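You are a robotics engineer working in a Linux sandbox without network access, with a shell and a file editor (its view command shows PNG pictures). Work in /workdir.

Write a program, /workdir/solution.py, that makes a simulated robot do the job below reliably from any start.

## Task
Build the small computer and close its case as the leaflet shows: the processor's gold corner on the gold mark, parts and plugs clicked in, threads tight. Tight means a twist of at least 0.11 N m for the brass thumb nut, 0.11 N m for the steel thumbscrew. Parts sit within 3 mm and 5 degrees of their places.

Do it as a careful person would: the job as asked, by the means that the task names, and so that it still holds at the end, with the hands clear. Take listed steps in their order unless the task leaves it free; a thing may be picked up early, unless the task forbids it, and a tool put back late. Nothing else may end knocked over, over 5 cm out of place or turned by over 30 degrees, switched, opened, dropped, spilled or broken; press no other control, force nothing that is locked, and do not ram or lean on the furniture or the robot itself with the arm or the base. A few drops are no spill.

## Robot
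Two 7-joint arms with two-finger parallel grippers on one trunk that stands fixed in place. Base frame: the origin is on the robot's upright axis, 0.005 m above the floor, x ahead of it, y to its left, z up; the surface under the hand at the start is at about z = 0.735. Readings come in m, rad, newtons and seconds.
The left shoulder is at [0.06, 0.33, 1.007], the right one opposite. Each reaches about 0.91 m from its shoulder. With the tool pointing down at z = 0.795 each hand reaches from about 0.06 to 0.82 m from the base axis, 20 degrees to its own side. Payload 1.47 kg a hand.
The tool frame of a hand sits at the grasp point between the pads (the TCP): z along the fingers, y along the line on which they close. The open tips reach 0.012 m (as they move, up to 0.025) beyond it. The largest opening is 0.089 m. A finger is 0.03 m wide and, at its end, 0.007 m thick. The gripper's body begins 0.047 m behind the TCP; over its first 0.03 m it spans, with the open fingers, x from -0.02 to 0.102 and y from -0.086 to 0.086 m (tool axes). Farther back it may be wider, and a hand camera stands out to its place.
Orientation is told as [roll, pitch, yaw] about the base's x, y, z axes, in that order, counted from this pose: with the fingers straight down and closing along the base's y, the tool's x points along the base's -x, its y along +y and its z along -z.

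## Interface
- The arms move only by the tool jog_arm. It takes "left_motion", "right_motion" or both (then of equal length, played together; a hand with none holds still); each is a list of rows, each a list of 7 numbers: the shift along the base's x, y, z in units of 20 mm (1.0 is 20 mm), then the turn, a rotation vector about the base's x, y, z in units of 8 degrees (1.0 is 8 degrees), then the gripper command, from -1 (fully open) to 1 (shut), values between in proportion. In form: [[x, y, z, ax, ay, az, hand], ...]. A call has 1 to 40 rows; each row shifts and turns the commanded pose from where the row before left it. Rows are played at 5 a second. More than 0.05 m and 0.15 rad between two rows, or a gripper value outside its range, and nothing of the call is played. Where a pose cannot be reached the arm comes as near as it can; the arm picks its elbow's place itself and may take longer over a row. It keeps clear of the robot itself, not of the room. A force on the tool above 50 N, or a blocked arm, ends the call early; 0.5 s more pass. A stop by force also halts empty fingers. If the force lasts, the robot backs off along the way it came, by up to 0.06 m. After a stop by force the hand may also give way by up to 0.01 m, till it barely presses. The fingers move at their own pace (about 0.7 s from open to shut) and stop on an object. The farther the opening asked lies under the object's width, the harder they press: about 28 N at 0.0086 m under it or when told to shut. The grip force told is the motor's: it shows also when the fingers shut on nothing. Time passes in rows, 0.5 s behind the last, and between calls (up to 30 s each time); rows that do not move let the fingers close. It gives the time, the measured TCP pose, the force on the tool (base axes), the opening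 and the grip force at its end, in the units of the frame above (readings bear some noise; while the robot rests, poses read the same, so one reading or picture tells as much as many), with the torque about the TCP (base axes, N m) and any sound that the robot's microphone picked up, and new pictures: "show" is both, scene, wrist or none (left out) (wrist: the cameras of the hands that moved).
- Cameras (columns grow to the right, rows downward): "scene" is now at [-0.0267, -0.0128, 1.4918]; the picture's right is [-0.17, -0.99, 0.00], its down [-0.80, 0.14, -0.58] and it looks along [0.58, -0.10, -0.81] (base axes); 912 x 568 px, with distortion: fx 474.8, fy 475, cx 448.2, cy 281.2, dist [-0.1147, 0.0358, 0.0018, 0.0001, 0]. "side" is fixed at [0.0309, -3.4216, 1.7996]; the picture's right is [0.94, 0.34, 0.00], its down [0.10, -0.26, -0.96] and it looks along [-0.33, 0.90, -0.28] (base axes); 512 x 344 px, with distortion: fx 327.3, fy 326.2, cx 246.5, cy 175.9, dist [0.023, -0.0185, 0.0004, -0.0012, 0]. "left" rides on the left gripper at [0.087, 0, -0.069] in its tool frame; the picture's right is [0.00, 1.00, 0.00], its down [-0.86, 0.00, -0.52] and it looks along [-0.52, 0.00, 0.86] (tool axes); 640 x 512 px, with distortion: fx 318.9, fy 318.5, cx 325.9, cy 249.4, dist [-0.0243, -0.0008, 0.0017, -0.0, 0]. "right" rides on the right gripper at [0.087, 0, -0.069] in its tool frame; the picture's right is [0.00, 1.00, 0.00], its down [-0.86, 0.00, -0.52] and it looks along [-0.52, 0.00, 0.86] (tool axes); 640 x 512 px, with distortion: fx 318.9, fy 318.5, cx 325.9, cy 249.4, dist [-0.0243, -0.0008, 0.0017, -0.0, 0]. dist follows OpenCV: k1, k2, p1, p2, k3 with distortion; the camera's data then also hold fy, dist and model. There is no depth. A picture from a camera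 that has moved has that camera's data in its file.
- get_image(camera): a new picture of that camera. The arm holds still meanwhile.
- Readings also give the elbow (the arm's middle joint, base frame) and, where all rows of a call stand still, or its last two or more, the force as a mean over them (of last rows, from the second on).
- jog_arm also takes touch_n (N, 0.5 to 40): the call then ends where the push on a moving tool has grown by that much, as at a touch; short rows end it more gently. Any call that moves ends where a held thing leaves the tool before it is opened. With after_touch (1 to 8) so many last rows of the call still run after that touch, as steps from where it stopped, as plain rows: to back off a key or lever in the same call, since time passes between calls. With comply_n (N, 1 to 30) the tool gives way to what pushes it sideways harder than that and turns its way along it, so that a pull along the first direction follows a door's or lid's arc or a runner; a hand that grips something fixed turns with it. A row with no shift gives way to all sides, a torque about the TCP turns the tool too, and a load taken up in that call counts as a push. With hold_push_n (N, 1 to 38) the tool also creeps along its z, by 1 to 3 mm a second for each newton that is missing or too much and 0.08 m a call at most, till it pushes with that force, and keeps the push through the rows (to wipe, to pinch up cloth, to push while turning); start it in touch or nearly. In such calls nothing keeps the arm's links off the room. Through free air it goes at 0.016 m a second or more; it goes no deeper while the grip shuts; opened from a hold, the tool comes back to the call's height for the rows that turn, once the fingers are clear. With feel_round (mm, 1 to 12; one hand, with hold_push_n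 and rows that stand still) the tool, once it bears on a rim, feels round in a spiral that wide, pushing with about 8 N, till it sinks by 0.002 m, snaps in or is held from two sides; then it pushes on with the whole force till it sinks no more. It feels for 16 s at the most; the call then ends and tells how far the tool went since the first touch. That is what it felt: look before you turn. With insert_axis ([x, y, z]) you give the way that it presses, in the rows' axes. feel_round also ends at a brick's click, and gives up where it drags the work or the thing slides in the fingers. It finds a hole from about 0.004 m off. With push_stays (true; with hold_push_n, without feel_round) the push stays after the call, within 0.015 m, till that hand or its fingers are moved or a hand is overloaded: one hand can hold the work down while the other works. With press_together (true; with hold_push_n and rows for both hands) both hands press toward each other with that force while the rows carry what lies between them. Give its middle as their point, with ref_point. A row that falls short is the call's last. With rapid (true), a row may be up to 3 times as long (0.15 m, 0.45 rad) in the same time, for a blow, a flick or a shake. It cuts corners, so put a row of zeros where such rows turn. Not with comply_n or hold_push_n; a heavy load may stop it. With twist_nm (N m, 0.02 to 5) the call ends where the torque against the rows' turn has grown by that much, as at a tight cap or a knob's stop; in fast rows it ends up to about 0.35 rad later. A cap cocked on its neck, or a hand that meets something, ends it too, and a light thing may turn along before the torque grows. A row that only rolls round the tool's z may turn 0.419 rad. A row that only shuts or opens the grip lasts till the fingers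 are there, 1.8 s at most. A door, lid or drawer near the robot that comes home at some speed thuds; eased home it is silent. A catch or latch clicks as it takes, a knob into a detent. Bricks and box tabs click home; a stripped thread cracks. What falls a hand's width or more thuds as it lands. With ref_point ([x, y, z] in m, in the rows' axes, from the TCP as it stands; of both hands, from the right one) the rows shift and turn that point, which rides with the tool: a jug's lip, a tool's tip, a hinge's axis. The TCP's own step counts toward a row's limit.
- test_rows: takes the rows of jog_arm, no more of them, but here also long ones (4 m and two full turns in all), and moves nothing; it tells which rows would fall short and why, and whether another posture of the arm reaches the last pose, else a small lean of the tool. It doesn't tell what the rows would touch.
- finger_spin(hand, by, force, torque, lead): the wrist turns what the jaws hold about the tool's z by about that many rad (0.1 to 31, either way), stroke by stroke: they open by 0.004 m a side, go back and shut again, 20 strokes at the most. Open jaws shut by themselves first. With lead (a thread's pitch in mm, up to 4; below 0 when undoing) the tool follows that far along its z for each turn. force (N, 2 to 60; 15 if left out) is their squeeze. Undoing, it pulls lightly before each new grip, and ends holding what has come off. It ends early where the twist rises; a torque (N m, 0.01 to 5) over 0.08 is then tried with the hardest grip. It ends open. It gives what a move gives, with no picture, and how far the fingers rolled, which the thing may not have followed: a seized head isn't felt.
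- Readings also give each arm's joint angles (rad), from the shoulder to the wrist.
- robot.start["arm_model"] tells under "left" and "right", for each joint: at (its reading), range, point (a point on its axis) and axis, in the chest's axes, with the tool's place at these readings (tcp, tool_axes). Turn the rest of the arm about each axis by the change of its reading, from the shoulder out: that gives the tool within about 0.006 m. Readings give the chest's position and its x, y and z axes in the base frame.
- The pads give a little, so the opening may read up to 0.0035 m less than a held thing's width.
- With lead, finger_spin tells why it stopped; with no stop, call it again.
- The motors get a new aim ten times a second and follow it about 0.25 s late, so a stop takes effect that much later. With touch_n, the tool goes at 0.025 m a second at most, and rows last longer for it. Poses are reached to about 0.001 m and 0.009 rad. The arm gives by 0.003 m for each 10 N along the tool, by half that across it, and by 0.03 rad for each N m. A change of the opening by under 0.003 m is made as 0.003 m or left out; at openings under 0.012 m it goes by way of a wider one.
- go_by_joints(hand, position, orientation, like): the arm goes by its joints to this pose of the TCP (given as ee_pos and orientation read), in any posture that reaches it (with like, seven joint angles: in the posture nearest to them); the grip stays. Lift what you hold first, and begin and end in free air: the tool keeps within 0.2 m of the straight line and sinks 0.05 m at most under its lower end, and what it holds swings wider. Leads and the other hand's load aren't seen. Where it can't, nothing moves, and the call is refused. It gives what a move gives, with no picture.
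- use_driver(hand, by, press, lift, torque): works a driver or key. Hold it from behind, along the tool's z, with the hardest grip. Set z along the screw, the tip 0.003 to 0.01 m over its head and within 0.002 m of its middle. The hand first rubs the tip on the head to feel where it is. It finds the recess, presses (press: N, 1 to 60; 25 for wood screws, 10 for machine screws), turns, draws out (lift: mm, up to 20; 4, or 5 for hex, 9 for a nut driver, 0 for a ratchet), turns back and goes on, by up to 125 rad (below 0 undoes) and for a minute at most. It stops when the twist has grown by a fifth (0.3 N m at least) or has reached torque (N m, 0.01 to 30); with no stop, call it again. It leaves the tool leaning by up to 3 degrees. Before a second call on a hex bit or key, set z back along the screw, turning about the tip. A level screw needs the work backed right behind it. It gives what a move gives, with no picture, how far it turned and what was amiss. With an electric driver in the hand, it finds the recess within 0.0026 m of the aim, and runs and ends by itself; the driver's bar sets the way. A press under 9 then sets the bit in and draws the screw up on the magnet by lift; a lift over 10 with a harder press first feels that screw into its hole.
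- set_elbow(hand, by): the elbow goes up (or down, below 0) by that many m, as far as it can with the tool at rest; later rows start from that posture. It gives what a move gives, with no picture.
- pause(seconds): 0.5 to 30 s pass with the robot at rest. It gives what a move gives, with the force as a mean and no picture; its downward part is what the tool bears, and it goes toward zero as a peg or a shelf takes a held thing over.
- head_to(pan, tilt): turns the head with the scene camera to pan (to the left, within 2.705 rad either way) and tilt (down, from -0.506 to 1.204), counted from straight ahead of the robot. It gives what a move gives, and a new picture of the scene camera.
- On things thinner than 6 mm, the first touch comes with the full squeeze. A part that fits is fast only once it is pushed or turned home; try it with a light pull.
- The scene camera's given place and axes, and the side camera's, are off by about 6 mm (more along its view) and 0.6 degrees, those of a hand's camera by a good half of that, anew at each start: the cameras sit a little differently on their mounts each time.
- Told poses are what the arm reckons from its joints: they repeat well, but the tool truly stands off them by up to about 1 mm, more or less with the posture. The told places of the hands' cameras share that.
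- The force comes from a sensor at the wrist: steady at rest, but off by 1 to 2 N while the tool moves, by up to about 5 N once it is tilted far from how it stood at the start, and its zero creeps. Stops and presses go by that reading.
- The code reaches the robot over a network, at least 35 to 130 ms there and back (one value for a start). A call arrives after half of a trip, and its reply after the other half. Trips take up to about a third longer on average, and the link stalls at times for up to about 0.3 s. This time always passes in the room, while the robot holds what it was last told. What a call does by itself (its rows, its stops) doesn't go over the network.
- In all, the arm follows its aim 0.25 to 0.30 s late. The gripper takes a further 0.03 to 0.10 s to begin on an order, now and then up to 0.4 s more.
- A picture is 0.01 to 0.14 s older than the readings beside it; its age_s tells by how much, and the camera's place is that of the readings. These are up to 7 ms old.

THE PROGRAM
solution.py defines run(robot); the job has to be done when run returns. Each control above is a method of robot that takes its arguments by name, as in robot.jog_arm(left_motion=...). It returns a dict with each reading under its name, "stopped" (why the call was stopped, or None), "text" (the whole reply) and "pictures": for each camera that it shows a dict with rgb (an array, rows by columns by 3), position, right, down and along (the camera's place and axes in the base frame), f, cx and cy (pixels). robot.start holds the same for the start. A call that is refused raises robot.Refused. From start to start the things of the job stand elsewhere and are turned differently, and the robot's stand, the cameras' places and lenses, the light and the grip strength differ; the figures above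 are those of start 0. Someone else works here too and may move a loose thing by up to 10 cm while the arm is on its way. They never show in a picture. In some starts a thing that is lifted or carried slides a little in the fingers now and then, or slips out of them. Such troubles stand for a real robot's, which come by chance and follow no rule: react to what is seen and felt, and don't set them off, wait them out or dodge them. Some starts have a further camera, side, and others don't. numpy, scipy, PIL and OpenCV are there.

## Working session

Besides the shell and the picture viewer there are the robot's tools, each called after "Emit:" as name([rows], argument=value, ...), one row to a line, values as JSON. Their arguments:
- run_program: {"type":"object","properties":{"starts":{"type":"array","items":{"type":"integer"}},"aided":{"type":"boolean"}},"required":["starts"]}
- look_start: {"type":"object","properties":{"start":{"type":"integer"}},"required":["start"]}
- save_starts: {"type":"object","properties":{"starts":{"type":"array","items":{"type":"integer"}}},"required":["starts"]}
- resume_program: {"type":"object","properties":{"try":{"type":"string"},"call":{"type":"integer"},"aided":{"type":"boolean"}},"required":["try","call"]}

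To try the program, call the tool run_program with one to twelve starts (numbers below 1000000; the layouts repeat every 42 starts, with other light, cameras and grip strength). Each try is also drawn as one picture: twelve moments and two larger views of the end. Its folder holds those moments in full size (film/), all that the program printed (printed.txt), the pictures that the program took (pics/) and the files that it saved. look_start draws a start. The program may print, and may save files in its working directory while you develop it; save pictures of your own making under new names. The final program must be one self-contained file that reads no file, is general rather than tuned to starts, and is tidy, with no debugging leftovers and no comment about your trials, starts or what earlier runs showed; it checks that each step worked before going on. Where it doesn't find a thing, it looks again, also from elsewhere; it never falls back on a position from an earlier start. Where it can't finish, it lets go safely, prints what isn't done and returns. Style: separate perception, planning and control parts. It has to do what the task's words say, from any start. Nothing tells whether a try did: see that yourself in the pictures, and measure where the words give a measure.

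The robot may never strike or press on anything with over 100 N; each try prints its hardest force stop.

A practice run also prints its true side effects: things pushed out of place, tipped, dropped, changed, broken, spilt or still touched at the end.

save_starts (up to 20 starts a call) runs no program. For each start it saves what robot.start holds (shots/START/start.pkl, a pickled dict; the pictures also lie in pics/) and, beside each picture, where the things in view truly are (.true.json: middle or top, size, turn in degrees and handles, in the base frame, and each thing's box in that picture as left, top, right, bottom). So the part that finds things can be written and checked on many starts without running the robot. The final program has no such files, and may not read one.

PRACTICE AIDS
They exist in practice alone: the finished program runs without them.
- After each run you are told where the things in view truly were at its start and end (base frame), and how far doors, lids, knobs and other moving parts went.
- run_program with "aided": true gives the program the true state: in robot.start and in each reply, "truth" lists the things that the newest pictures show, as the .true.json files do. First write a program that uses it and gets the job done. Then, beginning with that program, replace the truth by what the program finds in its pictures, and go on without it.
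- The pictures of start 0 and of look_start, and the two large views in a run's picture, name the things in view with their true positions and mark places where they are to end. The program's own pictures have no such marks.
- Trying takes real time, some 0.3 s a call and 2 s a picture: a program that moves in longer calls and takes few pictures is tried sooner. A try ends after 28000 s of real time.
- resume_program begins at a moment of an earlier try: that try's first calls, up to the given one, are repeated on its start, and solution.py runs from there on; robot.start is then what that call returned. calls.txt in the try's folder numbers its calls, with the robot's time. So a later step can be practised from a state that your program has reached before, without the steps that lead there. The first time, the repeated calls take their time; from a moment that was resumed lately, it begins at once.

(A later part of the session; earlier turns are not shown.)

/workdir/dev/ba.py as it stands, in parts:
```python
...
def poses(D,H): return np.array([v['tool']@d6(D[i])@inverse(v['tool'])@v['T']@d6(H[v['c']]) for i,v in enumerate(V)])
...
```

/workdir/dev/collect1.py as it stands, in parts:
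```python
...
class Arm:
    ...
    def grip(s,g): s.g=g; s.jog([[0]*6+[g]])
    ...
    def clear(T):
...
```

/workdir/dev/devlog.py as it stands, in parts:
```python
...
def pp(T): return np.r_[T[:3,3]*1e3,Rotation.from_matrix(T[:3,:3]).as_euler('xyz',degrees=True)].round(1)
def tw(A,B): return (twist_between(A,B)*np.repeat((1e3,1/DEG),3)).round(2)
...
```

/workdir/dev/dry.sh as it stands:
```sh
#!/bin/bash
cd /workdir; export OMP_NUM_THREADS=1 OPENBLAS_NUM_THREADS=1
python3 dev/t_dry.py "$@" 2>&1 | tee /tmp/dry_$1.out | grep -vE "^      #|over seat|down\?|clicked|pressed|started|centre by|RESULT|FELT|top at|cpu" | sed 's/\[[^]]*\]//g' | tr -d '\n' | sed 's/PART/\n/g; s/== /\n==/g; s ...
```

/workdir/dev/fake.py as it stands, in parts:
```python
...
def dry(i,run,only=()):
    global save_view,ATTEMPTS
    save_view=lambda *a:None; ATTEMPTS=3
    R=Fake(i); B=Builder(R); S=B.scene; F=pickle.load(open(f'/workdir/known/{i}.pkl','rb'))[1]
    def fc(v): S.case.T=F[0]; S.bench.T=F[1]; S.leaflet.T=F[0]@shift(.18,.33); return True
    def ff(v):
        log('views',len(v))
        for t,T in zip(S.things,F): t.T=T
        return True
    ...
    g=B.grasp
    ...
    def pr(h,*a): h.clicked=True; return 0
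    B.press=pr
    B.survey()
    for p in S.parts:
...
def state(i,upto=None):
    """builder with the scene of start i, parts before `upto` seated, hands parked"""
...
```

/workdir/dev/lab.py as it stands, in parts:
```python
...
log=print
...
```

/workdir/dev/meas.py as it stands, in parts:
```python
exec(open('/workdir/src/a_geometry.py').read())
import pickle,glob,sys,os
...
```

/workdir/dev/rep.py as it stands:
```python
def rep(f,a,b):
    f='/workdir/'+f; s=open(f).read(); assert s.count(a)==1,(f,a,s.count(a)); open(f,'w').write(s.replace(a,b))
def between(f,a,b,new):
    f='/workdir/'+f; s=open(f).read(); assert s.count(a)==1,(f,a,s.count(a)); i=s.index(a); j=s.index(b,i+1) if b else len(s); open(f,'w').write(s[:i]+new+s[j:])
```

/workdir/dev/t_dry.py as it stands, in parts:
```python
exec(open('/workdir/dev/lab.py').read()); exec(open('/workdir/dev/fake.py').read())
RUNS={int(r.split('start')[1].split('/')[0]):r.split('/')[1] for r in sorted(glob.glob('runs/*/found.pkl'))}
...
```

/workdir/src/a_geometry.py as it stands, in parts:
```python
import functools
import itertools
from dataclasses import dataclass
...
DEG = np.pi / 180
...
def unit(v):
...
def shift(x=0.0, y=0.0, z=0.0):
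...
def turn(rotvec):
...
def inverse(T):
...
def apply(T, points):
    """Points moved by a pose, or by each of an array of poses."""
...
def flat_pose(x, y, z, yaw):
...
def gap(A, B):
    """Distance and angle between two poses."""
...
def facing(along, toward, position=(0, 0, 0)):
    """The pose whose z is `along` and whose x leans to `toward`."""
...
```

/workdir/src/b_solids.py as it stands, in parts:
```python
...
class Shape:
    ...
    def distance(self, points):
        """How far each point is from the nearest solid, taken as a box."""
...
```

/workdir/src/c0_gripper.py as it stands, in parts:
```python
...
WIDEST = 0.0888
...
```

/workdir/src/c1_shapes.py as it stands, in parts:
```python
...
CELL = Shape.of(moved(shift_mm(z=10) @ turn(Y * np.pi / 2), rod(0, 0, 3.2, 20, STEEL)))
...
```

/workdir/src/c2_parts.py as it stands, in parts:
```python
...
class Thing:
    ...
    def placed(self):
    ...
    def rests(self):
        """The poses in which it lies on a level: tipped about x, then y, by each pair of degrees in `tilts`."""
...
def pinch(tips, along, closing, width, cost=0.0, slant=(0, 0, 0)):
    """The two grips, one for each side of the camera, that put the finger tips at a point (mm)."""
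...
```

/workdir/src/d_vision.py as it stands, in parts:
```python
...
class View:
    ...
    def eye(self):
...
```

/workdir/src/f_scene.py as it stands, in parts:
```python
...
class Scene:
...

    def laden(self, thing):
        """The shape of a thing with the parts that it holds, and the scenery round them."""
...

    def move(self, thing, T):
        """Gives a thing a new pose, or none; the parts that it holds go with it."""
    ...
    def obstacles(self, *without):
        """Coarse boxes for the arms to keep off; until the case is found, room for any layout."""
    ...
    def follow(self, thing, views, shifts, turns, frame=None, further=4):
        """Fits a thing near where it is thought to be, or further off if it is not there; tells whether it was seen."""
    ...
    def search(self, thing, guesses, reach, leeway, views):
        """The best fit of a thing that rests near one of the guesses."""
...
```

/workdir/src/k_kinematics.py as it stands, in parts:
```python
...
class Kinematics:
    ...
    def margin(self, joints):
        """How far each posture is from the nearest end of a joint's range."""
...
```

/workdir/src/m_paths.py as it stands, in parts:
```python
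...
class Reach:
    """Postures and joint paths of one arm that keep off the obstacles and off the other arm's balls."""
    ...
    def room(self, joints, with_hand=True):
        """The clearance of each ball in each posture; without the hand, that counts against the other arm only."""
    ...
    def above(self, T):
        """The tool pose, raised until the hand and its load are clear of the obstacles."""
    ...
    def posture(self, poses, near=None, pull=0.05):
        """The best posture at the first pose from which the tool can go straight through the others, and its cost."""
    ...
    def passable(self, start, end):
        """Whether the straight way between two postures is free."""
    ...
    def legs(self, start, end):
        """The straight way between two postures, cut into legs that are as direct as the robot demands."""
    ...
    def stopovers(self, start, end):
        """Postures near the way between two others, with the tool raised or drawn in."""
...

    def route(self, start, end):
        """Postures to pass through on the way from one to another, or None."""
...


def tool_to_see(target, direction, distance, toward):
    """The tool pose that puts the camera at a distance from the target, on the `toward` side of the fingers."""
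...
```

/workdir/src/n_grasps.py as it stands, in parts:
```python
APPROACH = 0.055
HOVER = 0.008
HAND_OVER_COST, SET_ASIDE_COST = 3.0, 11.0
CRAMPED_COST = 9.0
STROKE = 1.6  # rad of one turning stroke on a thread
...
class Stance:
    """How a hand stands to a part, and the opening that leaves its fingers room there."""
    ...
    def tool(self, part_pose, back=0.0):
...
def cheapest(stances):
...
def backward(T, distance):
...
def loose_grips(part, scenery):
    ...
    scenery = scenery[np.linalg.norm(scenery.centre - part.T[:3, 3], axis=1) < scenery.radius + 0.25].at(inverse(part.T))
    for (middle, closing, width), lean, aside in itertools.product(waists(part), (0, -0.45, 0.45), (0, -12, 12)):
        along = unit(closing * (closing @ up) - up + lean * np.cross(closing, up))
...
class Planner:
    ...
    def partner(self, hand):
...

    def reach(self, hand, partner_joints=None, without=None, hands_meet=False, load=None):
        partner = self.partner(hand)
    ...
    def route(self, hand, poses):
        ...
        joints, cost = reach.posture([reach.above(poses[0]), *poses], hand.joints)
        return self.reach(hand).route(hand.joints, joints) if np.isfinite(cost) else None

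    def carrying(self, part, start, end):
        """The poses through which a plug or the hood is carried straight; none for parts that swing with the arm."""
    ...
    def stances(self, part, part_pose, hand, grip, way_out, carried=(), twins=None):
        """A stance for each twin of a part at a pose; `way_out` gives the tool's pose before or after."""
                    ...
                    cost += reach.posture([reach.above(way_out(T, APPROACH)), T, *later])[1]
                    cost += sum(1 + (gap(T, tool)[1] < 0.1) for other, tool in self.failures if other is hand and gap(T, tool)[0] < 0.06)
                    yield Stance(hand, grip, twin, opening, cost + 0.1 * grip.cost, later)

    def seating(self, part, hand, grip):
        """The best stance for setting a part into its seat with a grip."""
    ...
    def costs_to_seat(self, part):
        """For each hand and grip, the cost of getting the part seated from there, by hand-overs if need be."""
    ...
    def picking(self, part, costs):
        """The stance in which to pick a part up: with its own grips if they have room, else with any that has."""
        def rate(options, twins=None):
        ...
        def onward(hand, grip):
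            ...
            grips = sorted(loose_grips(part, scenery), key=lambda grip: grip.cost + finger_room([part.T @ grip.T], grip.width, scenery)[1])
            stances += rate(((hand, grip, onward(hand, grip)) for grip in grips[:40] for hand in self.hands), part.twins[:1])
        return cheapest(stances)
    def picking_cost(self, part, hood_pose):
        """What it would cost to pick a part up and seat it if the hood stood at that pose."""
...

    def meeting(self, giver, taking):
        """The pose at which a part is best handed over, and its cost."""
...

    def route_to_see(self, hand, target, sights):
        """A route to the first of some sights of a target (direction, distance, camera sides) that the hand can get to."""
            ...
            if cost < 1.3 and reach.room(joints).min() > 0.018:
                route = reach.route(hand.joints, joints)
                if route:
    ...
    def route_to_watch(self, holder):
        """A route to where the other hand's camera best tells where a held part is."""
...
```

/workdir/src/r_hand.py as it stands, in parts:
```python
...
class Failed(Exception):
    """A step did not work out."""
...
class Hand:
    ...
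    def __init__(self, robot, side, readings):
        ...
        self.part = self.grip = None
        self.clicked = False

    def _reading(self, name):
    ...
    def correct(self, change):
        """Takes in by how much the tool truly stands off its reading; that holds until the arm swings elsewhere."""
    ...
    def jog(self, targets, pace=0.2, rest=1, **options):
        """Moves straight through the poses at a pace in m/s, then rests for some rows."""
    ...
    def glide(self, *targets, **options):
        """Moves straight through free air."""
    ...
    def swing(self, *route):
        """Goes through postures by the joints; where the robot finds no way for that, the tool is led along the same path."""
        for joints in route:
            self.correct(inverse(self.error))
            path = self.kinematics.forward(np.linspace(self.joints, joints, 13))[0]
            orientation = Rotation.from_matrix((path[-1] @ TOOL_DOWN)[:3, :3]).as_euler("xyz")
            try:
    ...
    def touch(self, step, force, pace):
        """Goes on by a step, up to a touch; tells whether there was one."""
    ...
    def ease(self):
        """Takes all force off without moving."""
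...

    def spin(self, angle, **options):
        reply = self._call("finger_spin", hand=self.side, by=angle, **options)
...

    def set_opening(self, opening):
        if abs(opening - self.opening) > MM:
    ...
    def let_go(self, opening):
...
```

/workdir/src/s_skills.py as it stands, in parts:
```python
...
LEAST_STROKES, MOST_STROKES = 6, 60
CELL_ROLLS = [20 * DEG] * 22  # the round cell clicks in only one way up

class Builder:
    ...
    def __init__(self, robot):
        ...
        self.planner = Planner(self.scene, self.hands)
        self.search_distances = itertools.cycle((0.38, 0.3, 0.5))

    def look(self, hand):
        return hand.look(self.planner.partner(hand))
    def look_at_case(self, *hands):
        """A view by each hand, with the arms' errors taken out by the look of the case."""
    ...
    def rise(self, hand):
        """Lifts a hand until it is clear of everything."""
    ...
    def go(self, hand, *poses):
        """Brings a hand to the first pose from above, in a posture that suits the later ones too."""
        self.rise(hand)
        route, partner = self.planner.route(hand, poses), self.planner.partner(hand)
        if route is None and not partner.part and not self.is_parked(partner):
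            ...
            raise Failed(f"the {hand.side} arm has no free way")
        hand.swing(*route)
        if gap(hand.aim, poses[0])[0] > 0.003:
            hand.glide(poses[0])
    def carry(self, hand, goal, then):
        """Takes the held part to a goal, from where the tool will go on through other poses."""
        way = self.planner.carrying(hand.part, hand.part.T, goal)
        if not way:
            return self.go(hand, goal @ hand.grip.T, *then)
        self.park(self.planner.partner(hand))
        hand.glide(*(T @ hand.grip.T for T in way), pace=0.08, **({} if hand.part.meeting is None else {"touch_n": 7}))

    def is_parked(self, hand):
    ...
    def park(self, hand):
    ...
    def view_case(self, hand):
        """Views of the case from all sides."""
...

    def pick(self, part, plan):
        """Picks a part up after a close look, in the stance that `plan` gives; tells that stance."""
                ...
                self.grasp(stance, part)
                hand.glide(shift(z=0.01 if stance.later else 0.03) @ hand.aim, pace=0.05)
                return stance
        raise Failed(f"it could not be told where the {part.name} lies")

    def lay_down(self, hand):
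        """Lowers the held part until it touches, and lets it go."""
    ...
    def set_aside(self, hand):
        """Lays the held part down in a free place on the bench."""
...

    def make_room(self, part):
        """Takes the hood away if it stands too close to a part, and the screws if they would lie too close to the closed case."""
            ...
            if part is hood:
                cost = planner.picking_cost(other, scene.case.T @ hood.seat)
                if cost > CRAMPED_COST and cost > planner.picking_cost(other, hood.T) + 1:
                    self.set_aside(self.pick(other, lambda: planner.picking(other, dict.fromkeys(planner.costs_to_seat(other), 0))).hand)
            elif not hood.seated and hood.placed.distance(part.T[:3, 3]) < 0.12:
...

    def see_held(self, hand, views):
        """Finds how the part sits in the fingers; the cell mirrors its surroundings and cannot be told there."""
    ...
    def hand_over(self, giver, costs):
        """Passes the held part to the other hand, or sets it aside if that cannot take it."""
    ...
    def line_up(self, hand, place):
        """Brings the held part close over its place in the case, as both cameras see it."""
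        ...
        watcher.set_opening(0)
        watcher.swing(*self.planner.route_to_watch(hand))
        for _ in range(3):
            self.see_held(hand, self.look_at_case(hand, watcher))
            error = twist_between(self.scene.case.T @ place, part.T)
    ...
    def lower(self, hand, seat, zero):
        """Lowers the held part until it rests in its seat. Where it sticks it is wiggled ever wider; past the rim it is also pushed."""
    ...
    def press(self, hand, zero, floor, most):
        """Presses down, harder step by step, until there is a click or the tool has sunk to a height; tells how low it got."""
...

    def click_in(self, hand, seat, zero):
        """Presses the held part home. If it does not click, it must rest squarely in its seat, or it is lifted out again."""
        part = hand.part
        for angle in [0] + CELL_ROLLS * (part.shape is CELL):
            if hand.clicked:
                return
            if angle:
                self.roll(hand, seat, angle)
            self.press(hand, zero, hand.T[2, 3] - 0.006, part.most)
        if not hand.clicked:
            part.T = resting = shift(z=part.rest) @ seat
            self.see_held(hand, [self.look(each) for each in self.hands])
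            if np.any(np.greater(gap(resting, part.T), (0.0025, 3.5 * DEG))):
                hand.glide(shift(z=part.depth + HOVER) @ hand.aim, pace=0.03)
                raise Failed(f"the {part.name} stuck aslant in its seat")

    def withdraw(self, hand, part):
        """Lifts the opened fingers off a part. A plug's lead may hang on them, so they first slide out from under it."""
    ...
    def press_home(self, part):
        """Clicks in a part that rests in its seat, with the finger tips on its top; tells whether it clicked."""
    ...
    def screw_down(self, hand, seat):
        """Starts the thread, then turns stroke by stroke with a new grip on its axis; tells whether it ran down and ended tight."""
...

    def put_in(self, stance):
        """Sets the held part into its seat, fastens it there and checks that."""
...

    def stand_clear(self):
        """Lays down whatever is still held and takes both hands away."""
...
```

```bash
cd /workdir; python3 - <<'P'
exec(open('/workdir/dev/rep.py').read())
between('src/m_paths.py','    def route(self, start, end):','def tool_to_see','''    def scattered(self, start, end):
        """Free postures scattered round the way between two others, most densely at its ends."""
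        chance = np.random.default_rng(0)
        shares, spreads = chance.uniform(-0.5, 1.5, (1500, 1)).clip(0, 1), chance.uniform(0.1, 0.6, (1500, 1))
        joints = start + (end - start) * shares + spreads * chance.normal(size=(1500, 7))
        return joints[(self.kinematics.margin(joints) > 0.08) & (self.room(joints).min(1) > 0.03)][:150]

    def route_among(self, nodes):
        """The quickest free way from the first of some postures to the second, or None."""
        times = 0.9 + cdist(nodes, nodes)
        for _ in range(8 * len(nodes)):
            length, before = dijkstra(times, indices=0, return_predecessors=True)
            if not np.isfinite(length[1]):
                break
            path = [1]
            while path[0]:
                path.insert(0, before[path[0]])
            blocked = next((leg for leg in zip(path, path[1:]) if not self.passable(*nodes[list(leg)])), None)
            if blocked is None:
                return [joints for leg in zip(path, path[1:]) for joints in self.legs(*nodes[list(leg)])]
            times[blocked] = np.inf
        return None

    def route(self, start, end):
        """Postures to pass through on the way from one to another, or None."""
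        if self.passable(start, end):
            return self.legs(start, end)
        nodes = np.array([start, end, *(joints for joints in self.stopovers(start, end) if self.room(joints).min() > 0.015)])
        return self.route_among(nodes) or self.route_among(np.vstack([nodes, self.scattered(start, end)]))


''')
between('src/n_grasps.py','    def meeting(self, giver, taking):','    def route_to_see','''    def meeting_poses(self, giver, taken, reach):
        """Poses in free air at which the held part could pass to a second tool pose in its frame, each with a cost."""
        given = giver.grip.T
        spread = facing(unit(given[:3, 2] - taken[:3, 2]), given[:3, 2] + taken[:3, 2] + 0.01 * given[:3, 0], giver.part.middle)
        toward_taker = facing(-Y if giver.side == "left" else Y, -Z) @ inverse(spread)
        rolls = (0, -35, 35) if given[:3, 2] @ taken[:3, 2] > -0.9 else (0, -90, 90, 180)
        for (y, cost), yaw, roll in itertools.product(((0.2, 0), (0.08, 0.3)), (0, -35, 35), rolls):
            T = shift(*apply(self.scene.case.T, (-0.05, y, 0.06))) @ turn(Z * yaw * DEG) @ turn(Y * roll * DEG) @ toward_taker
            T = max((reach.above(T @ tool) @ inverse(tool) for tool in (given, taken)), key=lambda raised: raised[2, 3])
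            yield T, cost + 4 * (T[2, 3] - self.scene.level)

    def meeting(self, giver, taking):
        """The pose at which a part is best handed over, and its cost."""
        part, taken, case = giver.part, taking.tool(np.eye(4)), self.scene.case.T
        alone, best = Reach(giver.kinematics, self.scene.obstacles(part), load=giver.load), (None, np.inf)
        for T, surcharge in self.meeting_poses(giver, taken, alone) if part.meeting is None else [(case @ part.meeting, 0)]:
            joints, cost = alone.posture([T @ giver.grip.T, backward(T @ giver.grip.T, APPROACH)], giver.joints)
            cost += surcharge + self.blame(giver, T @ giver.grip.T) + self.blame(taking.hand, T @ taken)
            if cost < best[1]:
                beside, before = self.reach(taking.hand, joints, part, hands_meet=True), backward(T @ taken, 2 * APPROACH)
                way = [beside.above(before), before, *(later @ taken for later in (T, *self.carrying(part, T, case @ part.seat)))]
                best = min(best, (T, cost + beside.posture(way)[1]), key=lambda option: option[1])
        return best

''')
rep('src/n_grasps.py','''                    cost += sum(1 + (gap(T, tool)[1] < 0.1) for other, tool in self.failures if other is hand and gap(T, tool)[0] < 0.06)
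                    yield Stance(hand, grip, twin, opening, cost + 0.1 * grip.cost, later)''','''                    yield Stance(hand, grip, twin, opening, cost + self.blame(hand, T) + 0.1 * grip.cost, later)''')
rep('src/n_grasps.py','''    def reach(self, hand, partner_joints''','''    def blame(self, hand, T):
        """A cost that makes a hand stand otherwise where a step has gone wrong before."""
        return sum(1 + (gap(T, tool)[1] < 0.1) for other, tool in self.failures if other is hand and gap(T, tool)[0] < 0.12)

    def reach(self, hand, partner_joints''')
rep('src/n_grasps.py','(0, -0.45, 0.45), (0, -12, 12))','(0, -0.25, 0.25, -0.45, 0.45, -0.65, 0.65), (0, -12, 12))')
P
grep -n "failures" src/*.py
```

```text
src/n_grasps.py:108:        self.failures = []  # the hands and tool poses at which a step went wrong
src/n_grasps.py:120:        return sum(1 + (gap(T, tool)[1] < 0.1) for other, tool in self.failures if other is hand and gap(T, tool)[0] < 0.12)
src/s_skills.py:42:            self.planner.failures.append((hand, poses[0]))
src/s_skills.py:153:            self.planner.failures.append((hand, T))
src/s_skills.py:159:            self.planner.failures.append((hand, T))
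```

```bash
cd /workdir; for r in runs/014_start*; do echo $r; grep -A14 "^PART hood" $r/log.txt | grep -E "w 1[5-7]" | head -2 | cut -c1-140; done 2>/dev/null | head -12; grep -B6 -A8 -m1 "started" runs/014_start0/log.txt | cut -c1-220
```

```text
runs/014_start0
      #1080 t=2282.2 L go_  p [ 399.4  340.2 1130.2] err [-0.6  0.2  0.2] F [ 0.9 -0.4  0.6] w 17.2  
      #1086 t=2290.4 R jog  p [ 526.1 -424.3  887.3] err [ 0.2 -0.2  0.4] F [-0.9  0.9 -0.2] w 17.5  
runs/014_start1
      #1153 t=2645.3 L go_  p [403.4 -72.9 987.5] err [ 0.4  1.  -0.2] F [-0.8 -1.2 -2. ] w 17.1  
      #1154 t=2647.3 L go_  p [ 399.5  340.5 1129.5] err [-0.5  0.5 -0.5] F [-0.6 -0.9 -2.3] w 17.1  
runs/014_start6
      #1141 t=2562.9 L go_  p [ 400.   340.4 1129.9] err [-0.   0.4 -0.1] F [ 0.2 -0.3  1.3] w 17.3  
      #1147 t=2572.2 R jog  p [ 483.9 -427.9  891. ] err [-0.1  0.4 -0.2] F [ 0.5 -0.2  0.3] w 17.9  
runs/014_start7
      #1138 t=2433.8 L go_  p [ 412.5  219.7 1119.4] err [-0.2  0.5 -0. ] F [-1.3 -1.4  2.3] w 17.1  
      #1139 t=2435.7 L go_  p [ 400.7  339.1 1130.1] err [ 0.7 -0.9  0.1] F [-1.5 -1.3  2.2] w 17.1  
      #124 t=233.8 L jog  p [603.4 -18.6 839.9] err [ 0.  -0.  -0.1] F [ 0.   0.3 -0.2] w 17.9  
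      #125 t=236.0 L jog {'touch_n': 3} p [603.2 -18.2 832. ] err [-0.2  0.4  7.9] F [0.1 0.4 0.1] w 17.9 stopped in row 8 (left hand): TOUCH 
  down? [-0.42 -0.39  4.93 -0.31  0.01 -0.13]
      #126 t=238.8 R go_  p [ 399.4 -430.8 1130.3] err [-0.6 -0.8  0.3] F [-0.3  0.5  1. ] w 0.0  
      #127 t=242.7 L jog  p [601.8 -17.5 831.6] err [ 0.7 -0.9  2.2] F [ 1.4 -0.3  2.5] w 17.9  
      #128 t=243.9 L jog  p [601.9 -17.6 831.6] err [ 0.1 -0.1 -0. ] F [ 0.5 -0.2  0.1] w 17.9  
  started [  0.29  -0.47   4.53  -0.08  -0.29 -91.75]
  centre by [ 1.4   0.12 -1.45  0.33  0.18  0.  ]
      #129 t=244.9 L jog  p [601.8 -17.5 831.5] err [-0.   0.  -0.1] F [-0.1  0.2 -0.5] w 26.8  
      #130 t=246.0 L jog  p [603.8 -17.7 832.5] err [ 0.5 -0.3 -0.5] F [-0.3  0.3 -0.5] w 26.8  
      #131 t=307.5 L fin {'by': 31, 'lead': 0.7, 'torque': 0.16} p [602.6 -17.5 830.1] err None F [ 0.1  0.4 -0.2] w 27.6  {'fingers rolled': 19.548, 'strokes': 7}
      #132 t=381.9 L fin {'by': 31, 'lead': 0.7, 'torque': 0.16} p [602.7 -17.2 828.3] err None F [-0.1  0.3  0.2] w 27.6 the twist at the wrist rose to the torque asked for {'fingers rolled': 16.598, 'strokes': 8}
      #133 t=383.2 L jog  p [602.5 -16.9 845.9] err [-0.2  0.3 -0.2] F [ 0.   0.4 -0.3] w 27.6  
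      #134 t=384.2 L jog  p [602.5 -16.9 845.9] err [-0.2  0.3 -0.2] F [-0.1  0.5 -0.4] w 0.0  
      #135 t=386.2 L jog {'touch_n': 2.5} p [602.5 -17.  838.1] err [-0.2  0.2  6. ] F [-0.2  0.3  0.6] w 0.0 stopped in row 7 (left hand): TOUCH 
```

```bash
cd /workdir; grep -A24 "^PART hood" runs/014_start0/log.txt | grep -E " R " | cut -c1-140 | tail -12
```

```text
      #1079 t=2278.7 R jog  p [ 470.5 -303.8  948.1] err [ 0.5 -0.3  0.4] F [-0.2  0.7  1.2] w 34.8  
      #1081 t=2283.9 R go_  p [ 498.7 -406.6  993.3] err [ 0.1 -0.1  0.5] F [-0.1  0.4  0.6] w 34.8  
      #1082 t=2285.3 R go_  p [ 526.3 -423.5  943.1] err [0.  0.4 0.6] F [-0.7 -0.4 -0.2] w 34.8  
      #1084 t=2286.5 R jog  p [ 525.5 -424.1  922.2] err [-0.5  0.   0.3] F [-0.2 -0.2  0.3] w 34.8  
      #1085 t=2289.2 R jog {'touch_n': 6} p [ 526.1 -424.5  887.3] err [ 0.2 -0.4  0.4] F [-0.6  0.2 -0.2] w 34.8  
      #1086 t=2290.4 R jog  p [ 526.1 -424.3  887.3] err [ 0.2 -0.2  0.4] F [-0.9  0.9 -0.2] w 17.5  
      #1087 t=2291.7 R jog  p [ 525.6 -424.3  896.8] err [-0.3 -0.2 -0.1] F [-0.4  0.2 -4.8] w 17.5  
      #1088 t=2300.4 R jog  p [ 548.  -186.  1029.2] err [   7.1 -129.5   10.5] F [ 3.2 -2.2 -2.9] w 21.2  
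      #1089 t=2303.0 R jog  p [ 542.4  -56.9 1021.2] err [ 1.5 -0.4  2.5] F [ 2.8  0.1 -1.5] w 22.4  
      #1095 t=2321.9 R jog  p [ 544.8 -137.3 1027.6] err [  3.8 -80.8   8.9] F [-0.5 -0.2 -5. ] w 17.9  
      #1096 t=2323.9 R jog  p [ 541.8  -57.1 1018.1] err [ 0.8 -0.6 -0.6] F [-0.6  0.1 -4.8] w 17.9  
```

```bash
cd /workdir; python3 - <<'P'
exec(open('/workdir/dev/rep.py').read())
f='src/s_skills.py'
rep(f,'''                hand.glide(shift(z=0.01 if stance.later else 0.03) @ hand.aim, pace=0.05)
                return stance
''','''                self.lift(hand, 0.01 if stance.later else 0.03)
                return stance
''')
rep(f,'''    def pick(self, part, plan):''','''    def lift(self, hand, height):
        """Lifts the held part with a light pull, and lets it go if it does not come."""
        part, low = hand.part, hand.aim
        if hand.jog([shift(z=height) @ low], touch_n=14)["stopped"]:
            hand.jog([low], pace=0.03)
            hand.let_go(min(hand.width + 0.008, WIDEST))
            self.withdraw(hand, part)
            raise Failed(f"the {part.name} is caught")

    def pick(self, part, plan):''')
between(f,'    def make_room(self, part):','    def see_held','''    def draw_case(self):
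        """Slides the case a little toward the robot, by its front wall."""
        hand, case = self.hands[1], self.scene.case
        T, self.case_drawn = case.T @ CASE_GRIP.T, True
        self.rise(hand)
        hand.set_opening(0.014)
        self.go(hand, backward(T, 0.035), T)
        self.look_at_case(hand)
        if not hand.touch((T - hand.aim)[:3, 3], 6, 0.02):
            hand.set_opening(0)
            hand.jog([case.T @ shift(x=-CASE_DRAW) @ CASE_GRIP.T], pace=0.02)
            hand.ease()
            self.scene.move(case, case.T @ shift(x=(hand.T - T)[:3, 3] @ case.T[:3, 0]))
            hand.set_opening(0.014)
        hand.glide(backward(hand.aim, APPROACH))
        self.scene.follow(case, self.view_case(hand), (2, 2, 0), (0, 0, 0.7))

    def make_room(self, part):
        """Moves the case or the hood if it stands too close to a part, and the screws if they would lie too close to the closed case."""
        scene, planner, hood = self.scene, self.planner, self.scene.hood
        for other in scene.parts[-2:] if part is hood else [part]:
            if other.T is None or other.astray:
                self.search(other)
            if scene.is_behind_case(other) and not self.case_drawn and planner.picking_cost(other, hood.T) > 2 * CRAMPED_COST:
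                self.draw_case()
            if part is hood:
                if planner.picking_cost(other, scene.case.T @ hood.seat) > max(CRAMPED_COST, planner.picking_cost(other, hood.T) + 1):
                    any_grip = dict.fromkeys(planner.costs_to_seat(other), 0)
                    self.set_aside(self.pick(other, lambda: planner.picking(other, any_grip)).hand)
            elif not hood.seated and hood.placed.distance(part.T[:3, 3]) < 0.12:
                if planner.picking_cost(part, hood.T) > max(CRAMPED_COST - 1, planner.picking_cost(part, shift(y=-1) @ hood.T) + 1):
                    stance = self.pick(hood, planner.hood_removal)
                    self.park(planner.partner(stance.hand))
                    stance.hand.glide(*stance.later, pace=0.08)
                    self.lay_down(stance.hand)

''')
rep(f,"(0.38, 0.3, 0.5))\n","(0.38, 0.3, 0.5))\n        self.case_drawn = False\n")
rep(f,"CELL_ROLLS = [20","CASE_GRIP, CASE_DRAW = pinch((-112, -25, 19), -Z, X, 2)[0], 0.037\nCELL_ROLLS = [20")
rep('src/f_scene.py','''    def laden(self, thing):''','''    def is_behind_case(self, part):
        x, y, _ = apply(inverse(self.case.T) @ part.T, part.middle)
        return x > 0.118 and abs(y) < 0.2

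    def laden(self, thing):''')
between(f,'    def put_in(self, stance):','    def stand_clear','''    def check_seat(self, part, place):
        """Whether a part that was let go is seen to lie in its place."""
        views = self.look_at_case(*(hand for hand in self.hands if not self.is_parked(hand)))
        seat = part.T = self.scene.case.T @ place
        seen = self.scene.follow(part, views, 1, 1)
        log("  RESULT", part.name, tw(seat, part.T))  #DEV
        return seen and np.all(np.less(gap(seat, part.T), (0.0022, 3 * DEG)))

    def put_in(self, stance):
        """Sets the held part into its seat, fastens it there and checks that."""
        hand, part, case = stance.hand, stance.hand.part, self.scene.case
        place = part.seat @ stance.twin
        log("  seat", "cost %.2f open %.1f" % (stance.cost, stance.opening * 1e3), pp(case.T @ place @ hand.grip.T))  #DEV
        self.carry(hand, shift(z=part.depth + HOVER) @ case.T @ place, [stance.tool(case.T @ part.seat), *stance.later])
        self.line_up(hand, place)
        seat, zero, hand.clicked = case.T @ place, hand.force, False
        self.lower(hand, seat, zero)
        log("  FELT", part.name, tw(seat, part.T))  #DEV
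        part.seated = self.screw_down(hand, seat) if part.pitch else part.clicks and self.click_in(hand, seat, zero)
        hand.let_go(min(stance.opening, hand.grip.width + 0.012))
        self.withdraw(hand, part)
        in_place = self.check_seat(part, place)
        if not part.rest:
            part.seated = in_place
        elif part.clicks and not hand.clicked:
            part.seated = False
            part.seated = self.press_home(part)
        if not part.seated:
            raise Failed(f"the {part.name} is not fast in its seat")
        part.home, part.T = ("case", place), case.T @ place
        self.planner.failures.clear()
        self.park(self.planner.partner(hand))

    def install(self, part):
        """Takes a part, from where it lies or from the hand that has it, to its seat."""
        for hand in self.hands:
            if hand.part:
                hand.set_opening(0)
                self.lift(hand, 0.01)
            if hand.part not in (None, part):
                self.set_aside(hand)
        if part.seated:
            return None
        if not any(hand.part for hand in self.hands):
            self.make_room(part)
        costs = self.planner.costs_to_seat(part)
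        for _ in range(5):
            hand = next((hand for hand in self.hands if hand.part), None) or self.pick(part, lambda: self.planner.picking(part, costs)).hand
            stance = self.planner.seating(part, hand, hand.grip)
            if stance:
                return self.put_in(stance)
            self.hand_over(hand, costs)
        raise Failed(f"no grip was found that can seat the {part.name}")

''')
between(f,'    def click_in(self','    def withdraw','''    def click_in(self, hand, seat, zero):
        """Presses the held part home and tells whether it clicked. If it did not, it must rest squarely in its seat."""
        part = hand.part
        for angle in itertools.takewhile(lambda _: not hand.clicked, [0] + CELL_ROLLS * (part.shape is CELL)):
            if angle:
                self.roll(hand, seat, angle)
            self.press(hand, zero, hand.T[2, 3] - 0.006, part.most)
        if not hand.clicked:
            part.T = resting = shift(z=part.rest) @ seat
            self.see_held(hand, [self.look(each) for each in self.hands])
            if np.any(np.greater(gap(resting, part.T), (0.0025, 3.5 * DEG))):
                self.lift(hand, part.depth)
                raise Failed(f"the {part.name} stuck aslant in its seat")
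        return hand.clicked

''')
between('src/r_hand.py','    def spin(','    def set_opening','')
rep('dev/fake.py',"    B.press=pr\n","""    B.press=pr; ld=B.lay_down
    def lay(h):
        p=h.part; ld(h); m=apply(p.T,p.middle); r=min((flat_pose(0,0,S.level,a*DEG)@r for r in p.rests() for a in range(0,360,5)),key=lambda T:min(gap(T@w,p.T)[1] for w in p.twins)); p.T=shift(*(m-apply(r,p.middle))[:2])@r
    B.lay_down=lay
""")
P
grep -n "def pinch" -A4 src/c2_parts.py | tail -2; python3 - <<'P'
exec(open('/workdir/dev/lab.py').read()); print(CASE_GRIP.T)
P
(dev/dry.sh 1 nut cell > /tmp/a.txt;  dev/dry.sh 4 5 fan hood screw >> /tmp/a.txt) & dev/dry.sh 7 10 9 12 14 plug hood screw fan > /tmp/b.txt; wait; cat /tmp/a.txt /tmp/b.txt | sed 's/stroke.*M//'
```

```text
61-    return [Grip(facing(along, side * np.cross(closing, along), tcp), width * MM, cost, slant) for side in (1, -1)]
62-
[[ 0.    1.   -0.   -0.11]
 [ 1.    0.   -0.   -0.03]
 [ 0.    0.   -1.    0.04]
 [ 0.    0.    0.    1.  ]]
==start 1views 18
 rear thumb nut pick right 10 cost 6.15 width 8.0 open 20.7 hand over 0 cost 3.48 + 0.63 seat cost 0.73 open 35.9  
 front thumb nut pick left 10 cost 9.14 width 48.8 open 66.7 hand over 4 cost 6.34 + 0.74 hand over 0 cost 3.47 + 0.64 seat cost 0.72 open 35.9  
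 clock cell pick left 0 cost 0.07 width 3.2 open 21.1 FAILED Failed: the left arm has no free way pick right 0 cost 0.07 width 3.2 open 21.1 seat cost 0.04 open 21.1 
==start 4views 18
 case fan pick left 22 cost 10.67 width 60.0 open 77.9 hand over 21 cost 6.48 + 1.10 hand over 3 cost 3.73 + 0.83 seat cost 0.65 open 68.8 
 hood pick right 3 cost 1.97 width 17.4 open 35.3 seat cost 0.12 open 35.3 
 left thumbscrew pick right 17 cost 7.52 width 3.5 open 7.8 hand over 1 cost 3.57 + 1.08 seat cost 0.82 open 35.9  
 right thumbscrew pick right 20 cost 10.14 width 18.0 open 35.9 hand over 16 cost 7.76 + 1.01 hand over 7 cost 4.94 + 0.81 seat cost 1.06 open 35.9  calls 185 time 352.2999999999947
==start 5views 18
 case fan pick left 3 cost 1.08 width 60.0 open 77.9 seat cost 0.65 open 68.8 
 hood pick right 0 cost 1.23 width 17.4 open 35.3 seat cost 0.17 open 35.3 
 left thumbscrewFAILED Failed: the fingers have no room to take the left thumbscrewFAILED Failed: the fingers have no room to take the left thumbscrewFAILED Failed: the fingers have no room to take the left thumbscrewGAVEUP left thumbscrew the fingers have no room to take the left thumbscrew
 right thumbscrew pick right 13 cost 6.44 width 18.0 open 35.9 hand over 16 cost 6.40 + 0.92 hand over 1 cost 3.58 + 0.82 seat cost 0.83 open 35.9  calls 320 time 263.0999999999969
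==start 7views 18
 case fan pick right 8 cost 4.10 width 60.0 open 77.9 hand over 2 cost 3.71 + 0.64 seat cost 0.65 open 68.8 
 data plug pick right 6 cost 6.85 width 15.7 open 19.9 hand over 3 cost 4.40 + 0.64 seat cost 0.64 open 17.1 
 power plug pick right 6 cost 7.57 width 29.3 open 42.0 hand over 0 cost 4.96 + 1.43 seat cost 1.40 open 16.8 
 hood pick right 1 cost 0.79 width 17.4 open 35.3 seat cost 0.17 open 35.3 
 left thumbscrew pick right 17 cost 8.15 width 3.5 open 7.8 hand over 1 cost 3.58 + 0.94 seat cost 0.83 open 35.9  
 right thumbscrew pick right 17 cost 5.23 width 3.5 open 21.4 hand over 7 cost 5.21 + 0.98 seat cost 1.36 open 35.9  calls 230 time 426.7999999999937
==start 10views 18
 case fan pick left 13 cost 3.79 width 60.0 open 77.9 hand over 2 cost 3.71 + 0.74 seat cost 0.65 open 68.8 
 data plug pick right 6 cost 6.84 width 15.7 open 19.9 hand over 3 cost 4.45 + 0.66 seat cost 0.64 open 17.1 
 power plug pick right 6 cost 7.60 width 29.3 open 42.0 hand over 4 cost 5.46 + 1.05 seat cost 1.39 open 16.8 
 hood pick right 0 cost 1.30 width 17.4 open 35.3 seat cost 0.17 open 35.3 
 left thumbscrew pick left 12 cost 6.41 width 18.0 open 35.9 hand over 16 cost 6.39 + 1.03 hand over 1 cost 3.58 + 0.93 seat cost 0.83 open 35.9  
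 right thumbscrew pick right 13 cost 8.74 width 18.0 open 35.9 hand over 16 cost 6.41 + 0.90 hand over 0 cost 3.60 + 0.90 seat cost 0.85 open 35.9  calls 464 time 418.7999999999934
==start 9views 18
 case fan pick right 7 cost 3.73 width 60.0 open 77.9 hand over 2 cost 3.71 + 0.63 seat cost 0.65 open 68.8 
 data plug pick right 6 cost 6.89 width 15.7 open 19.9 hand over 3 cost 4.49 + 0.70 seat cost 0.63 open 17.1 
 power plug pick right 1 cost 0.45 width 17.4 open 35.3 pick right 6 cost 7.98 width 29.3 open 42.0 hand over 5 cost 5.52 + 1.10 seat cost 1.39 open 16.8 
 hood pick left 20 cost 9.73 width 18.0 open 22.3 set aside pick right 1 cost 1.20 width 17.4 open 35.3 seat cost 0.17 open 35.3 
 left thumbscrew pick left 16 cost 3.60 width 3.5 open 21.4 hand over 0 cost 3.59 + 0.98 seat cost 0.84 open 35.9  
 right thumbscrew pick right 20 cost 8.67 width 18.0 open 35.9 hand over 16 cost 6.38 + 0.89 hand over 0 cost 3.54 + 0.87 seat cost 0.79 open 35.9  calls 734 time 505.7999999999919
==start 12views 18
 case fan pick left 8 cost 3.72 width 60.0 open 77.9 hand over 3 cost 3.71 + 0.64 seat cost 0.65 open 68.8 
 data plug pick right 7 cost 6.80 width 15.7 open 19.9 hand over 3 cost 4.24 + 0.76 seat cost 0.64 open 17.1 
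 power plug pick right 6 cost 7.32 width 29.3 open 42.0 hand over 0 cost 4.83 + 1.27 seat cost 1.40 open 16.8 
 hood pick left 20 cost 5.98 width 18.0 open 35.9 set aside pick right 1 cost 1.38 width 17.4 open 35.3 seat cost 0.16 open 35.3 
 left thumbscrew pick left 13 cost 6.45 width 18.0 open 35.9 hand over 17 cost 6.41 + 0.93 hand over 0 cost 3.60 + 0.95 seat cost 0.85 open 35.9  
 right thumbscrew pick left 13 cost 7.96 width 18.0 open 35.9 hand over 17 cost 7.93 + 0.97 hand over 7 cost 5.15 + 0.91 seat cost 1.27 open 35.9  calls 1005 time 500.6999999999926
==start 14views 18
 case fan pick left 6 cost 3.72 width 60.0 open 77.9 hand over 3 cost 3.71 + 0.57 seat cost 0.65 open 68.8 
 data plug pick right 6 cost 6.61 width 15.7 open 19.9 hand over 1 cost 3.87 + 0.65 seat cost 0.64 open 17.1 
 power plug pick right 6 cost 7.53 width 29.3 open 42.0 hand over 0 cost 5.03 + 1.31 seat cost 1.68 open 16.8 
 hood pick left 20 cost 7.09 width 10.0 open 18.8 set aside pick right 0 cost 1.13 width 17.4 open 35.3 seat cost 0.17 open 35.3 
 left thumbscrew pick left 17 cost 5.19 width 3.5 open 21.4 hand over 7 cost 5.08 + 0.82 seat cost 1.20 open 35.9  
 right thumbscrew pick left 10 cost 4.76 width 18.0 open 35.9 hand over 2 cost 3.97 + 0.80 seat cost 0.83 open 35.9  calls 1238 time 424.09999999999303
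```

```bash
cd /workdir; python3 - <<'P'
exec(open('/workdir/dev/rep.py').read())
rep('src/n_grasps.py','''            stances += rate(((hand, grip, onward(hand, grip)) for grip in grips[:40] for hand in self.hands), part.twins[:1])''',
'''            options = ((hand, grip, onward(hand, grip)) for grip in grips for hand in self.hands
                       if cheapest(self.stances(part, part.T, hand, grip, backward, twins=part.twins[:1])))
            stances += rate(itertools.islice(options, 60), part.twins[:1])''')
rep('src/s_skills.py','''        T, self.case_drawn = case.T @ CASE_GRIP.T, True
''','''        T, self.case_drawn = case.T @ CASE_GRIP.T, True
        log("  draw case")  #DEV
''')
P
export OMP_NUM_THREADS=1; python3 /tmp/why.py 1 nut cell | head -6 >/tmp/a.txt &  dev/dry.sh 4 5 fan hood screw > /tmp/b.txt; wait; cat /tmp/a.txt /tmp/b.txt | sed 's/stroke.*M//'; grep cpu /tmp/dry_4.out | awk '$2>0.1' | tr '\n' ' '
```

```text
NOROUTE right cost 0.1514963081677054 from [ 380.2    6.5  869.9 -121.6   -7.8 -112.5] [ 1.01  0.81  0.39  1.78  1.86 -1.44  0.88] to [ 400. -430. 1130.  180.    0.    0.] [-0.22 -0.39 -0.05  1.96 -0.02  1.58 -0.27] [0.0, 0.0]
   room [117 109 136 137  26  76 111 100 110 118 104  91  58  41  22  18  47  38  51  64  73  92]
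   room [184 384 189 178  93 159 357 327 400 382 335 315 271 227 210 222 265 210 220 265 274 318]
NOROUTE right cost 0.1514963081677054 from [ 380.2    6.5  869.9 -121.6   -7.8 -112.5] [ 1.01  0.81  0.39  1.78  1.86 -1.44  0.88] to [ 400. -430. 1130.  180.    0.    0.] [-0.22 -0.39 -0.05  1.96 -0.02  1.58 -0.27] [0.0, 0.0]
   room [117  50 136 137  26  78  48  82  54  82 113  99 128 122  25  12  33  45  51  64  67  66]
   room [184 360 189 178  93 159 331 327 376 357 317 315 271 227 210 222 254 210 220 265 274 314]
==start 4views 18
 case fan pick left 22 cost 10.67 width 60.0 open 77.9 hand over 21 cost 6.48 + 1.10 hand over 3 cost 3.73 + 0.83 seat cost 0.65 open 68.8 
 hood pick right 3 cost 1.97 width 17.4 open 35.3 seat cost 0.12 open 35.3 
 left thumbscrew pick right 17 cost 7.52 width 3.5 open 7.8 hand over 1 cost 3.57 + 1.08 seat cost 0.82 open 35.9  
 right thumbscrew pick right 20 cost 10.14 width 18.0 open 35.9 hand over 16 cost 7.76 + 1.01 hand over 7 cost 4.94 + 0.81 seat cost 1.06 open 35.9  calls 185 time 352.2999999999947
==start 5views 18
 case fan pick left 3 cost 1.08 width 60.0 open 77.9 seat cost 0.65 open 68.8 
 hood pick right 0 cost 1.53 width 17.4 open 35.3 seat cost 0.18 open 35.3 
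 left thumbscrew draw case pick right 20 cost 14.02 width 18.0 open 35.9 set aside pick right 16 cost 4.96 width 3.5 open 21.4 hand over 7 cost 4.98 + 0.92 seat cost 1.10 open 35.9  
 right thumbscrew pick right 13 cost 6.44 width 18.0 open 35.9 hand over 16 cost 6.40 + 0.92 hand over 1 cost 3.58 + 0.82 seat cost 0.83 open 35.9  calls 373 time 354.7999999999957
  cpu 8.0   cpu 46.2   cpu 10.9   cpu 18.0   cpu 1.2   cpu 55.8   cpu 34.7   cpu 13.0 
```

```bash
cd /workdir; cat > /tmp/t.py <<'P'
exec(open('/workdir/dev/lab.py').read()); exec(open('/workdir/dev/fake.py').read())
log=lambda *a:None
B,S,P,_=state(5,'hood')
for o in S.parts[-2:]:
    t=time.time(); print(o.name,S.is_behind_case(o),P.picking_cost(o,S.hood.T),P.picking_cost(o,S.case.T@S.hood.seat),time.time()-t)
P
python3 /tmp/t.py
```

```text
left thumbscrew True 17.725936220453953 18.390556615481167 27.74512219429016
right thumbscrew False 6.552375197106335 6.539556468639936 16.83789324760437
```

```bash
cd /workdir; head -22 src/a_geometry.py; python3 - <<'P'
exec(open('/workdir/dev/rep.py').read())
f='src/s_skills.py'
rep(f,'''            if scene.is_behind_case(other) and not self.case_drawn and planner.picking_cost(other, hood.T) > 2 * CRAMPED_COST:
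''','''            if scene.is_behind_case(other) and not (self.case_drawn or hood.seated) and planner.picking_cost(other, hood.T) > DESPERATE_COST:
''')
rep(f,'''                if planner.picking_cost(other, scene.case.T @ hood.seat) > max(CRAMPED_COST, planner.picking_cost(other, hood.T) + 1):
''','''                cost = planner.picking_cost(other, scene.case.T @ hood.seat)
                if cost > SET_ASIDE_COST + 1 or cost > CRAMPED_COST and cost > planner.picking_cost(other, hood.T) + 1:
''')
rep('src/n_grasps.py','CRAMPED_COST = 9.0','CRAMPED_COST, DESPERATE_COST = 9.0, 15.0')
between(f,'''        route, partner = self.planner.route(hand, poses)''','''        hand.swing(*route)
        if gap''','''        partner = self.planner.partner(hand)
        for making_way in ([], [hand]) if partner.part else ([], [partner], [hand, partner]):
            for other in making_way:
                self.park(other)
            route = self.planner.route(hand, poses)
            if route:
                break
        else:
            self.planner.failures.append((hand, poses[:2][-1]))
            raise Failed(f"the {hand.side} arm has no free way")
''')
rep('src/m_paths.py','''    def route(self, start, end):
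        """Postures to pass through on the way from one to another, or None."""''','''    def route(self, start, end, trail):
        """Postures to pass through on the way from one to another, or None. The trail by which the arm came may lead out again."""''')
rep('src/m_paths.py','np.array([start, end, *(joints for','np.array([start, end, *trail, *(joints for')
rep('src/n_grasps.py','self.reach(hand).route(hand.joints, joints)','self.reach(hand).route(hand.joints, joints, hand.trail)')
rep('src/n_grasps.py','route = reach.route(hand.joints, joints)','route = reach.route(hand.joints, joints, hand.trail)')
rep('src/r_hand.py','        self.clicked = False\n','        self.clicked, self.trail = False, collections.deque(maxlen=8)\n')
rep('src/r_hand.py','            self.correct(inverse(self.error))\n','            self.correct(inverse(self.error))\n            self.trail.append(self.joints)\n')
rep('src/a_geometry.py','import functools\n','import collections\nimport functools\n')
P
export OMP_NUM_THREADS=1; python3 /tmp/why.py 1 nut cell | head -6 >/tmp/a.txt &  dev/dry.sh 5 hood screw > /tmp/b.txt; wait; cat /tmp/a.txt /tmp/b.txt | sed 's/stroke.*M//'
```

```text
import functools
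import itertools
from dataclasses import dataclass

import cv2
import numpy as np
from scipy import ndimage
from scipy.optimize import least_squares
from scipy.sparse.csgraph import dijkstra
from scipy.spatial.distance import cdist
from scipy.spatial.transform import Rotation

MM = 1e-3
DEG = np.pi / 180
X, Y, Z = np.eye(3)


# ======================================================================================
# Geometry: poses are 4 x 4 matrices, lengths are in metres
# ======================================================================================

def unit(v):
NOROUTE right cost 0.1514963081677054 from [ 380.2    6.5  869.9 -121.6   -7.8 -112.5] [ 1.01  0.81  0.39  1.78  1.86 -1.44  0.88] to [ 400. -430. 1130.  180.    0.    0.] [-0.22 -0.39 -0.05  1.96 -0.02  1.58 -0.27] [0.0, 0.0]
   room [117 109 136 137  26  76 111 100 110 118 104  91  58  41  22  18  47  38  51  64  73  92]
   room [184 384 189 178  93 159 357 327 400 382 335 315 271 227 210 222 265 210 220 265 274 318]
NOROUTE right cost 0.1514963081677054 from [ 380.2    6.5  869.9 -121.6   -7.8 -112.5] [ 1.01  0.81  0.39  1.78  1.86 -1.44  0.88] to [ 400. -430. 1130.  180.    0.    0.] [-0.22 -0.39 -0.05  1.96 -0.02  1.58 -0.27] [0.0, 0.0]
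   room [117  50 136 137  26  78  48  82  54  82 113  99 128 122  25  12  33  45  51  64  67  66]
   room [184 360 189 178  93 159 331 327 376 357 317 315 271 227 210 222 254 210 220 265 274 314]
==start 5views 18
 hood draw case pick right 20 cost 13.92 width 18.0 open 35.9 set aside pick right 0 cost 1.23 width 17.4 open 35.3 seat cost 0.17 open 35.3 
 left thumbscrew pick left 16 cost 5.15 width 3.5 open 21.4 hand over 7 cost 5.10 + 0.85 seat cost 1.22 open 35.9  
 right thumbscrew pick right 13 cost 6.44 width 18.0 open 35.9 hand over 16 cost 6.40 + 0.92 hand over 1 cost 3.58 + 0.82 seat cost 0.83 open 35.9  calls 166 time 312.9999999999959
```

```bash
cd /workdir; python3 - <<'P'
exec(open('/workdir/dev/rep.py').read())
f='src/s_skills.py'
rep(f,'''        way = self.planner.carrying(hand.part, hand.part.T, goal)
        if not way:
            return self.go(hand, goal @ hand.grip.T, *then)
        self.park(self.planner.partner(hand))
''','''        self.park(self.planner.partner(hand))
        way = self.planner.carrying(hand.part, hand.part.T, goal)
        if not way:
            return self.go(hand, goal @ hand.grip.T, *then)
''')
rep(f,'''        watcher.swing(*self.planner.route_to_watch(hand))
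''','''        watcher.swing(*self.planner.route_to_watch(hand))
        log("  watch", "NOWATCH" * int(self.is_parked(watcher)))  #DEV
''')
P
sed -i 's/|RESULT|/|RESULT|watch $|/' dev/dry.sh
export OMP_NUM_THREADS=1; python3 /tmp/why.py 1 nut cell | head -6 >/tmp/a.txt &  dev/dry.sh 8 > /tmp/b.txt; wait; cat /tmp/a.txt /tmp/b.txt | sed 's/stroke.*M//'; free -m; nproc
```

```text
==start 8views 18
 processor pick right 1 cost 0.04 width 38.0 open 55.9 seat cost 0.02 open 55.9 
 cooler pick left 0 cost 0.04 width 58.0 open 75.9 seat cost 0.02 open 75.9 
 rear thumb nut pick left 5 cost 5.00 width 8.0 open 25.9 hand over 3 cost 4.94 + 0.46 seat cost 1.09 open 35.9  
 front thumb nut pick right 10 cost 9.91 width 48.8 open 66.7 hand over 4 cost 6.38 + 0.64 hand over 1 cost 3.51 + 0.47 seat cost 0.76 open 35.9  
 clock cell pick right 1 cost 0.04 width 3.2 open 21.1 seat cost 0.03 open 21.1 
 heat sink pick left 0 cost 0.05 width 32.0 open 49.9 seat cost 0.02 open 49.9 
 left memory module pick left 5 cost 2.55 width 6.8 open 15.6 seat cost 1.42 open 13.0 
 right memory module pick left 5 cost 2.98 width 6.8 open 24.7 seat cost 1.42 open 13.0 
 sound card pick left 2 cost 2.11 width 1.6 open 19.5 seat cost 0.09 open 19.5 
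 network card pick left 2 cost 2.11 width 1.6 open 19.5 seat cost 0.09 open 19.5 
 case fan pick left 13 cost 3.74 width 60.0 open 77.9 hand over 3 cost 3.72 + 0.61 seat cost 0.66 open 68.8 
 data plug pick right 6 cost 6.51 width 15.7 open 19.9 hand over 1 cost 3.81 + 0.49 seat cost 0.64 open 17.1 
 power plug pick right 6 cost 7.55 width 29.3 open 42.0 hand over 5 cost 5.20 + 1.03 seat cost 1.39 open 16.8 
 rear disk pick left 1 cost 0.26 width 7.0 open 24.9 seat cost 0.24 open 24.9 
 middle disk pick left 0 cost 0.25 width 7.0 open 24.9 seat cost 0.23 open 19.7 
 front disk pick left 0 cost 0.24 width 7.0 open 24.9 seat cost 0.23 open 19.7 
 hood pick right 2 cost 1.90 width 17.4 open 35.3 seat cost 0.11 open 35.3 
 left thumbscrew pick right 17 cost 5.24 width 3.5 open 21.4 hand over 7 cost 5.26 + 0.93 seat cost 1.38 open 35.9  
 right thumbscrew pick left 17 cost 5.17 width 3.5 open 21.4 hand over 7 cost 5.15 + 0.95 seat cost 1.30 open 35.9  calls 533 time 955.9000000000312
               total        used        free      shared  buff/cache   available
Mem:            3984         375        3529          13         313        3608
Swap:              0           0           0
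1
```

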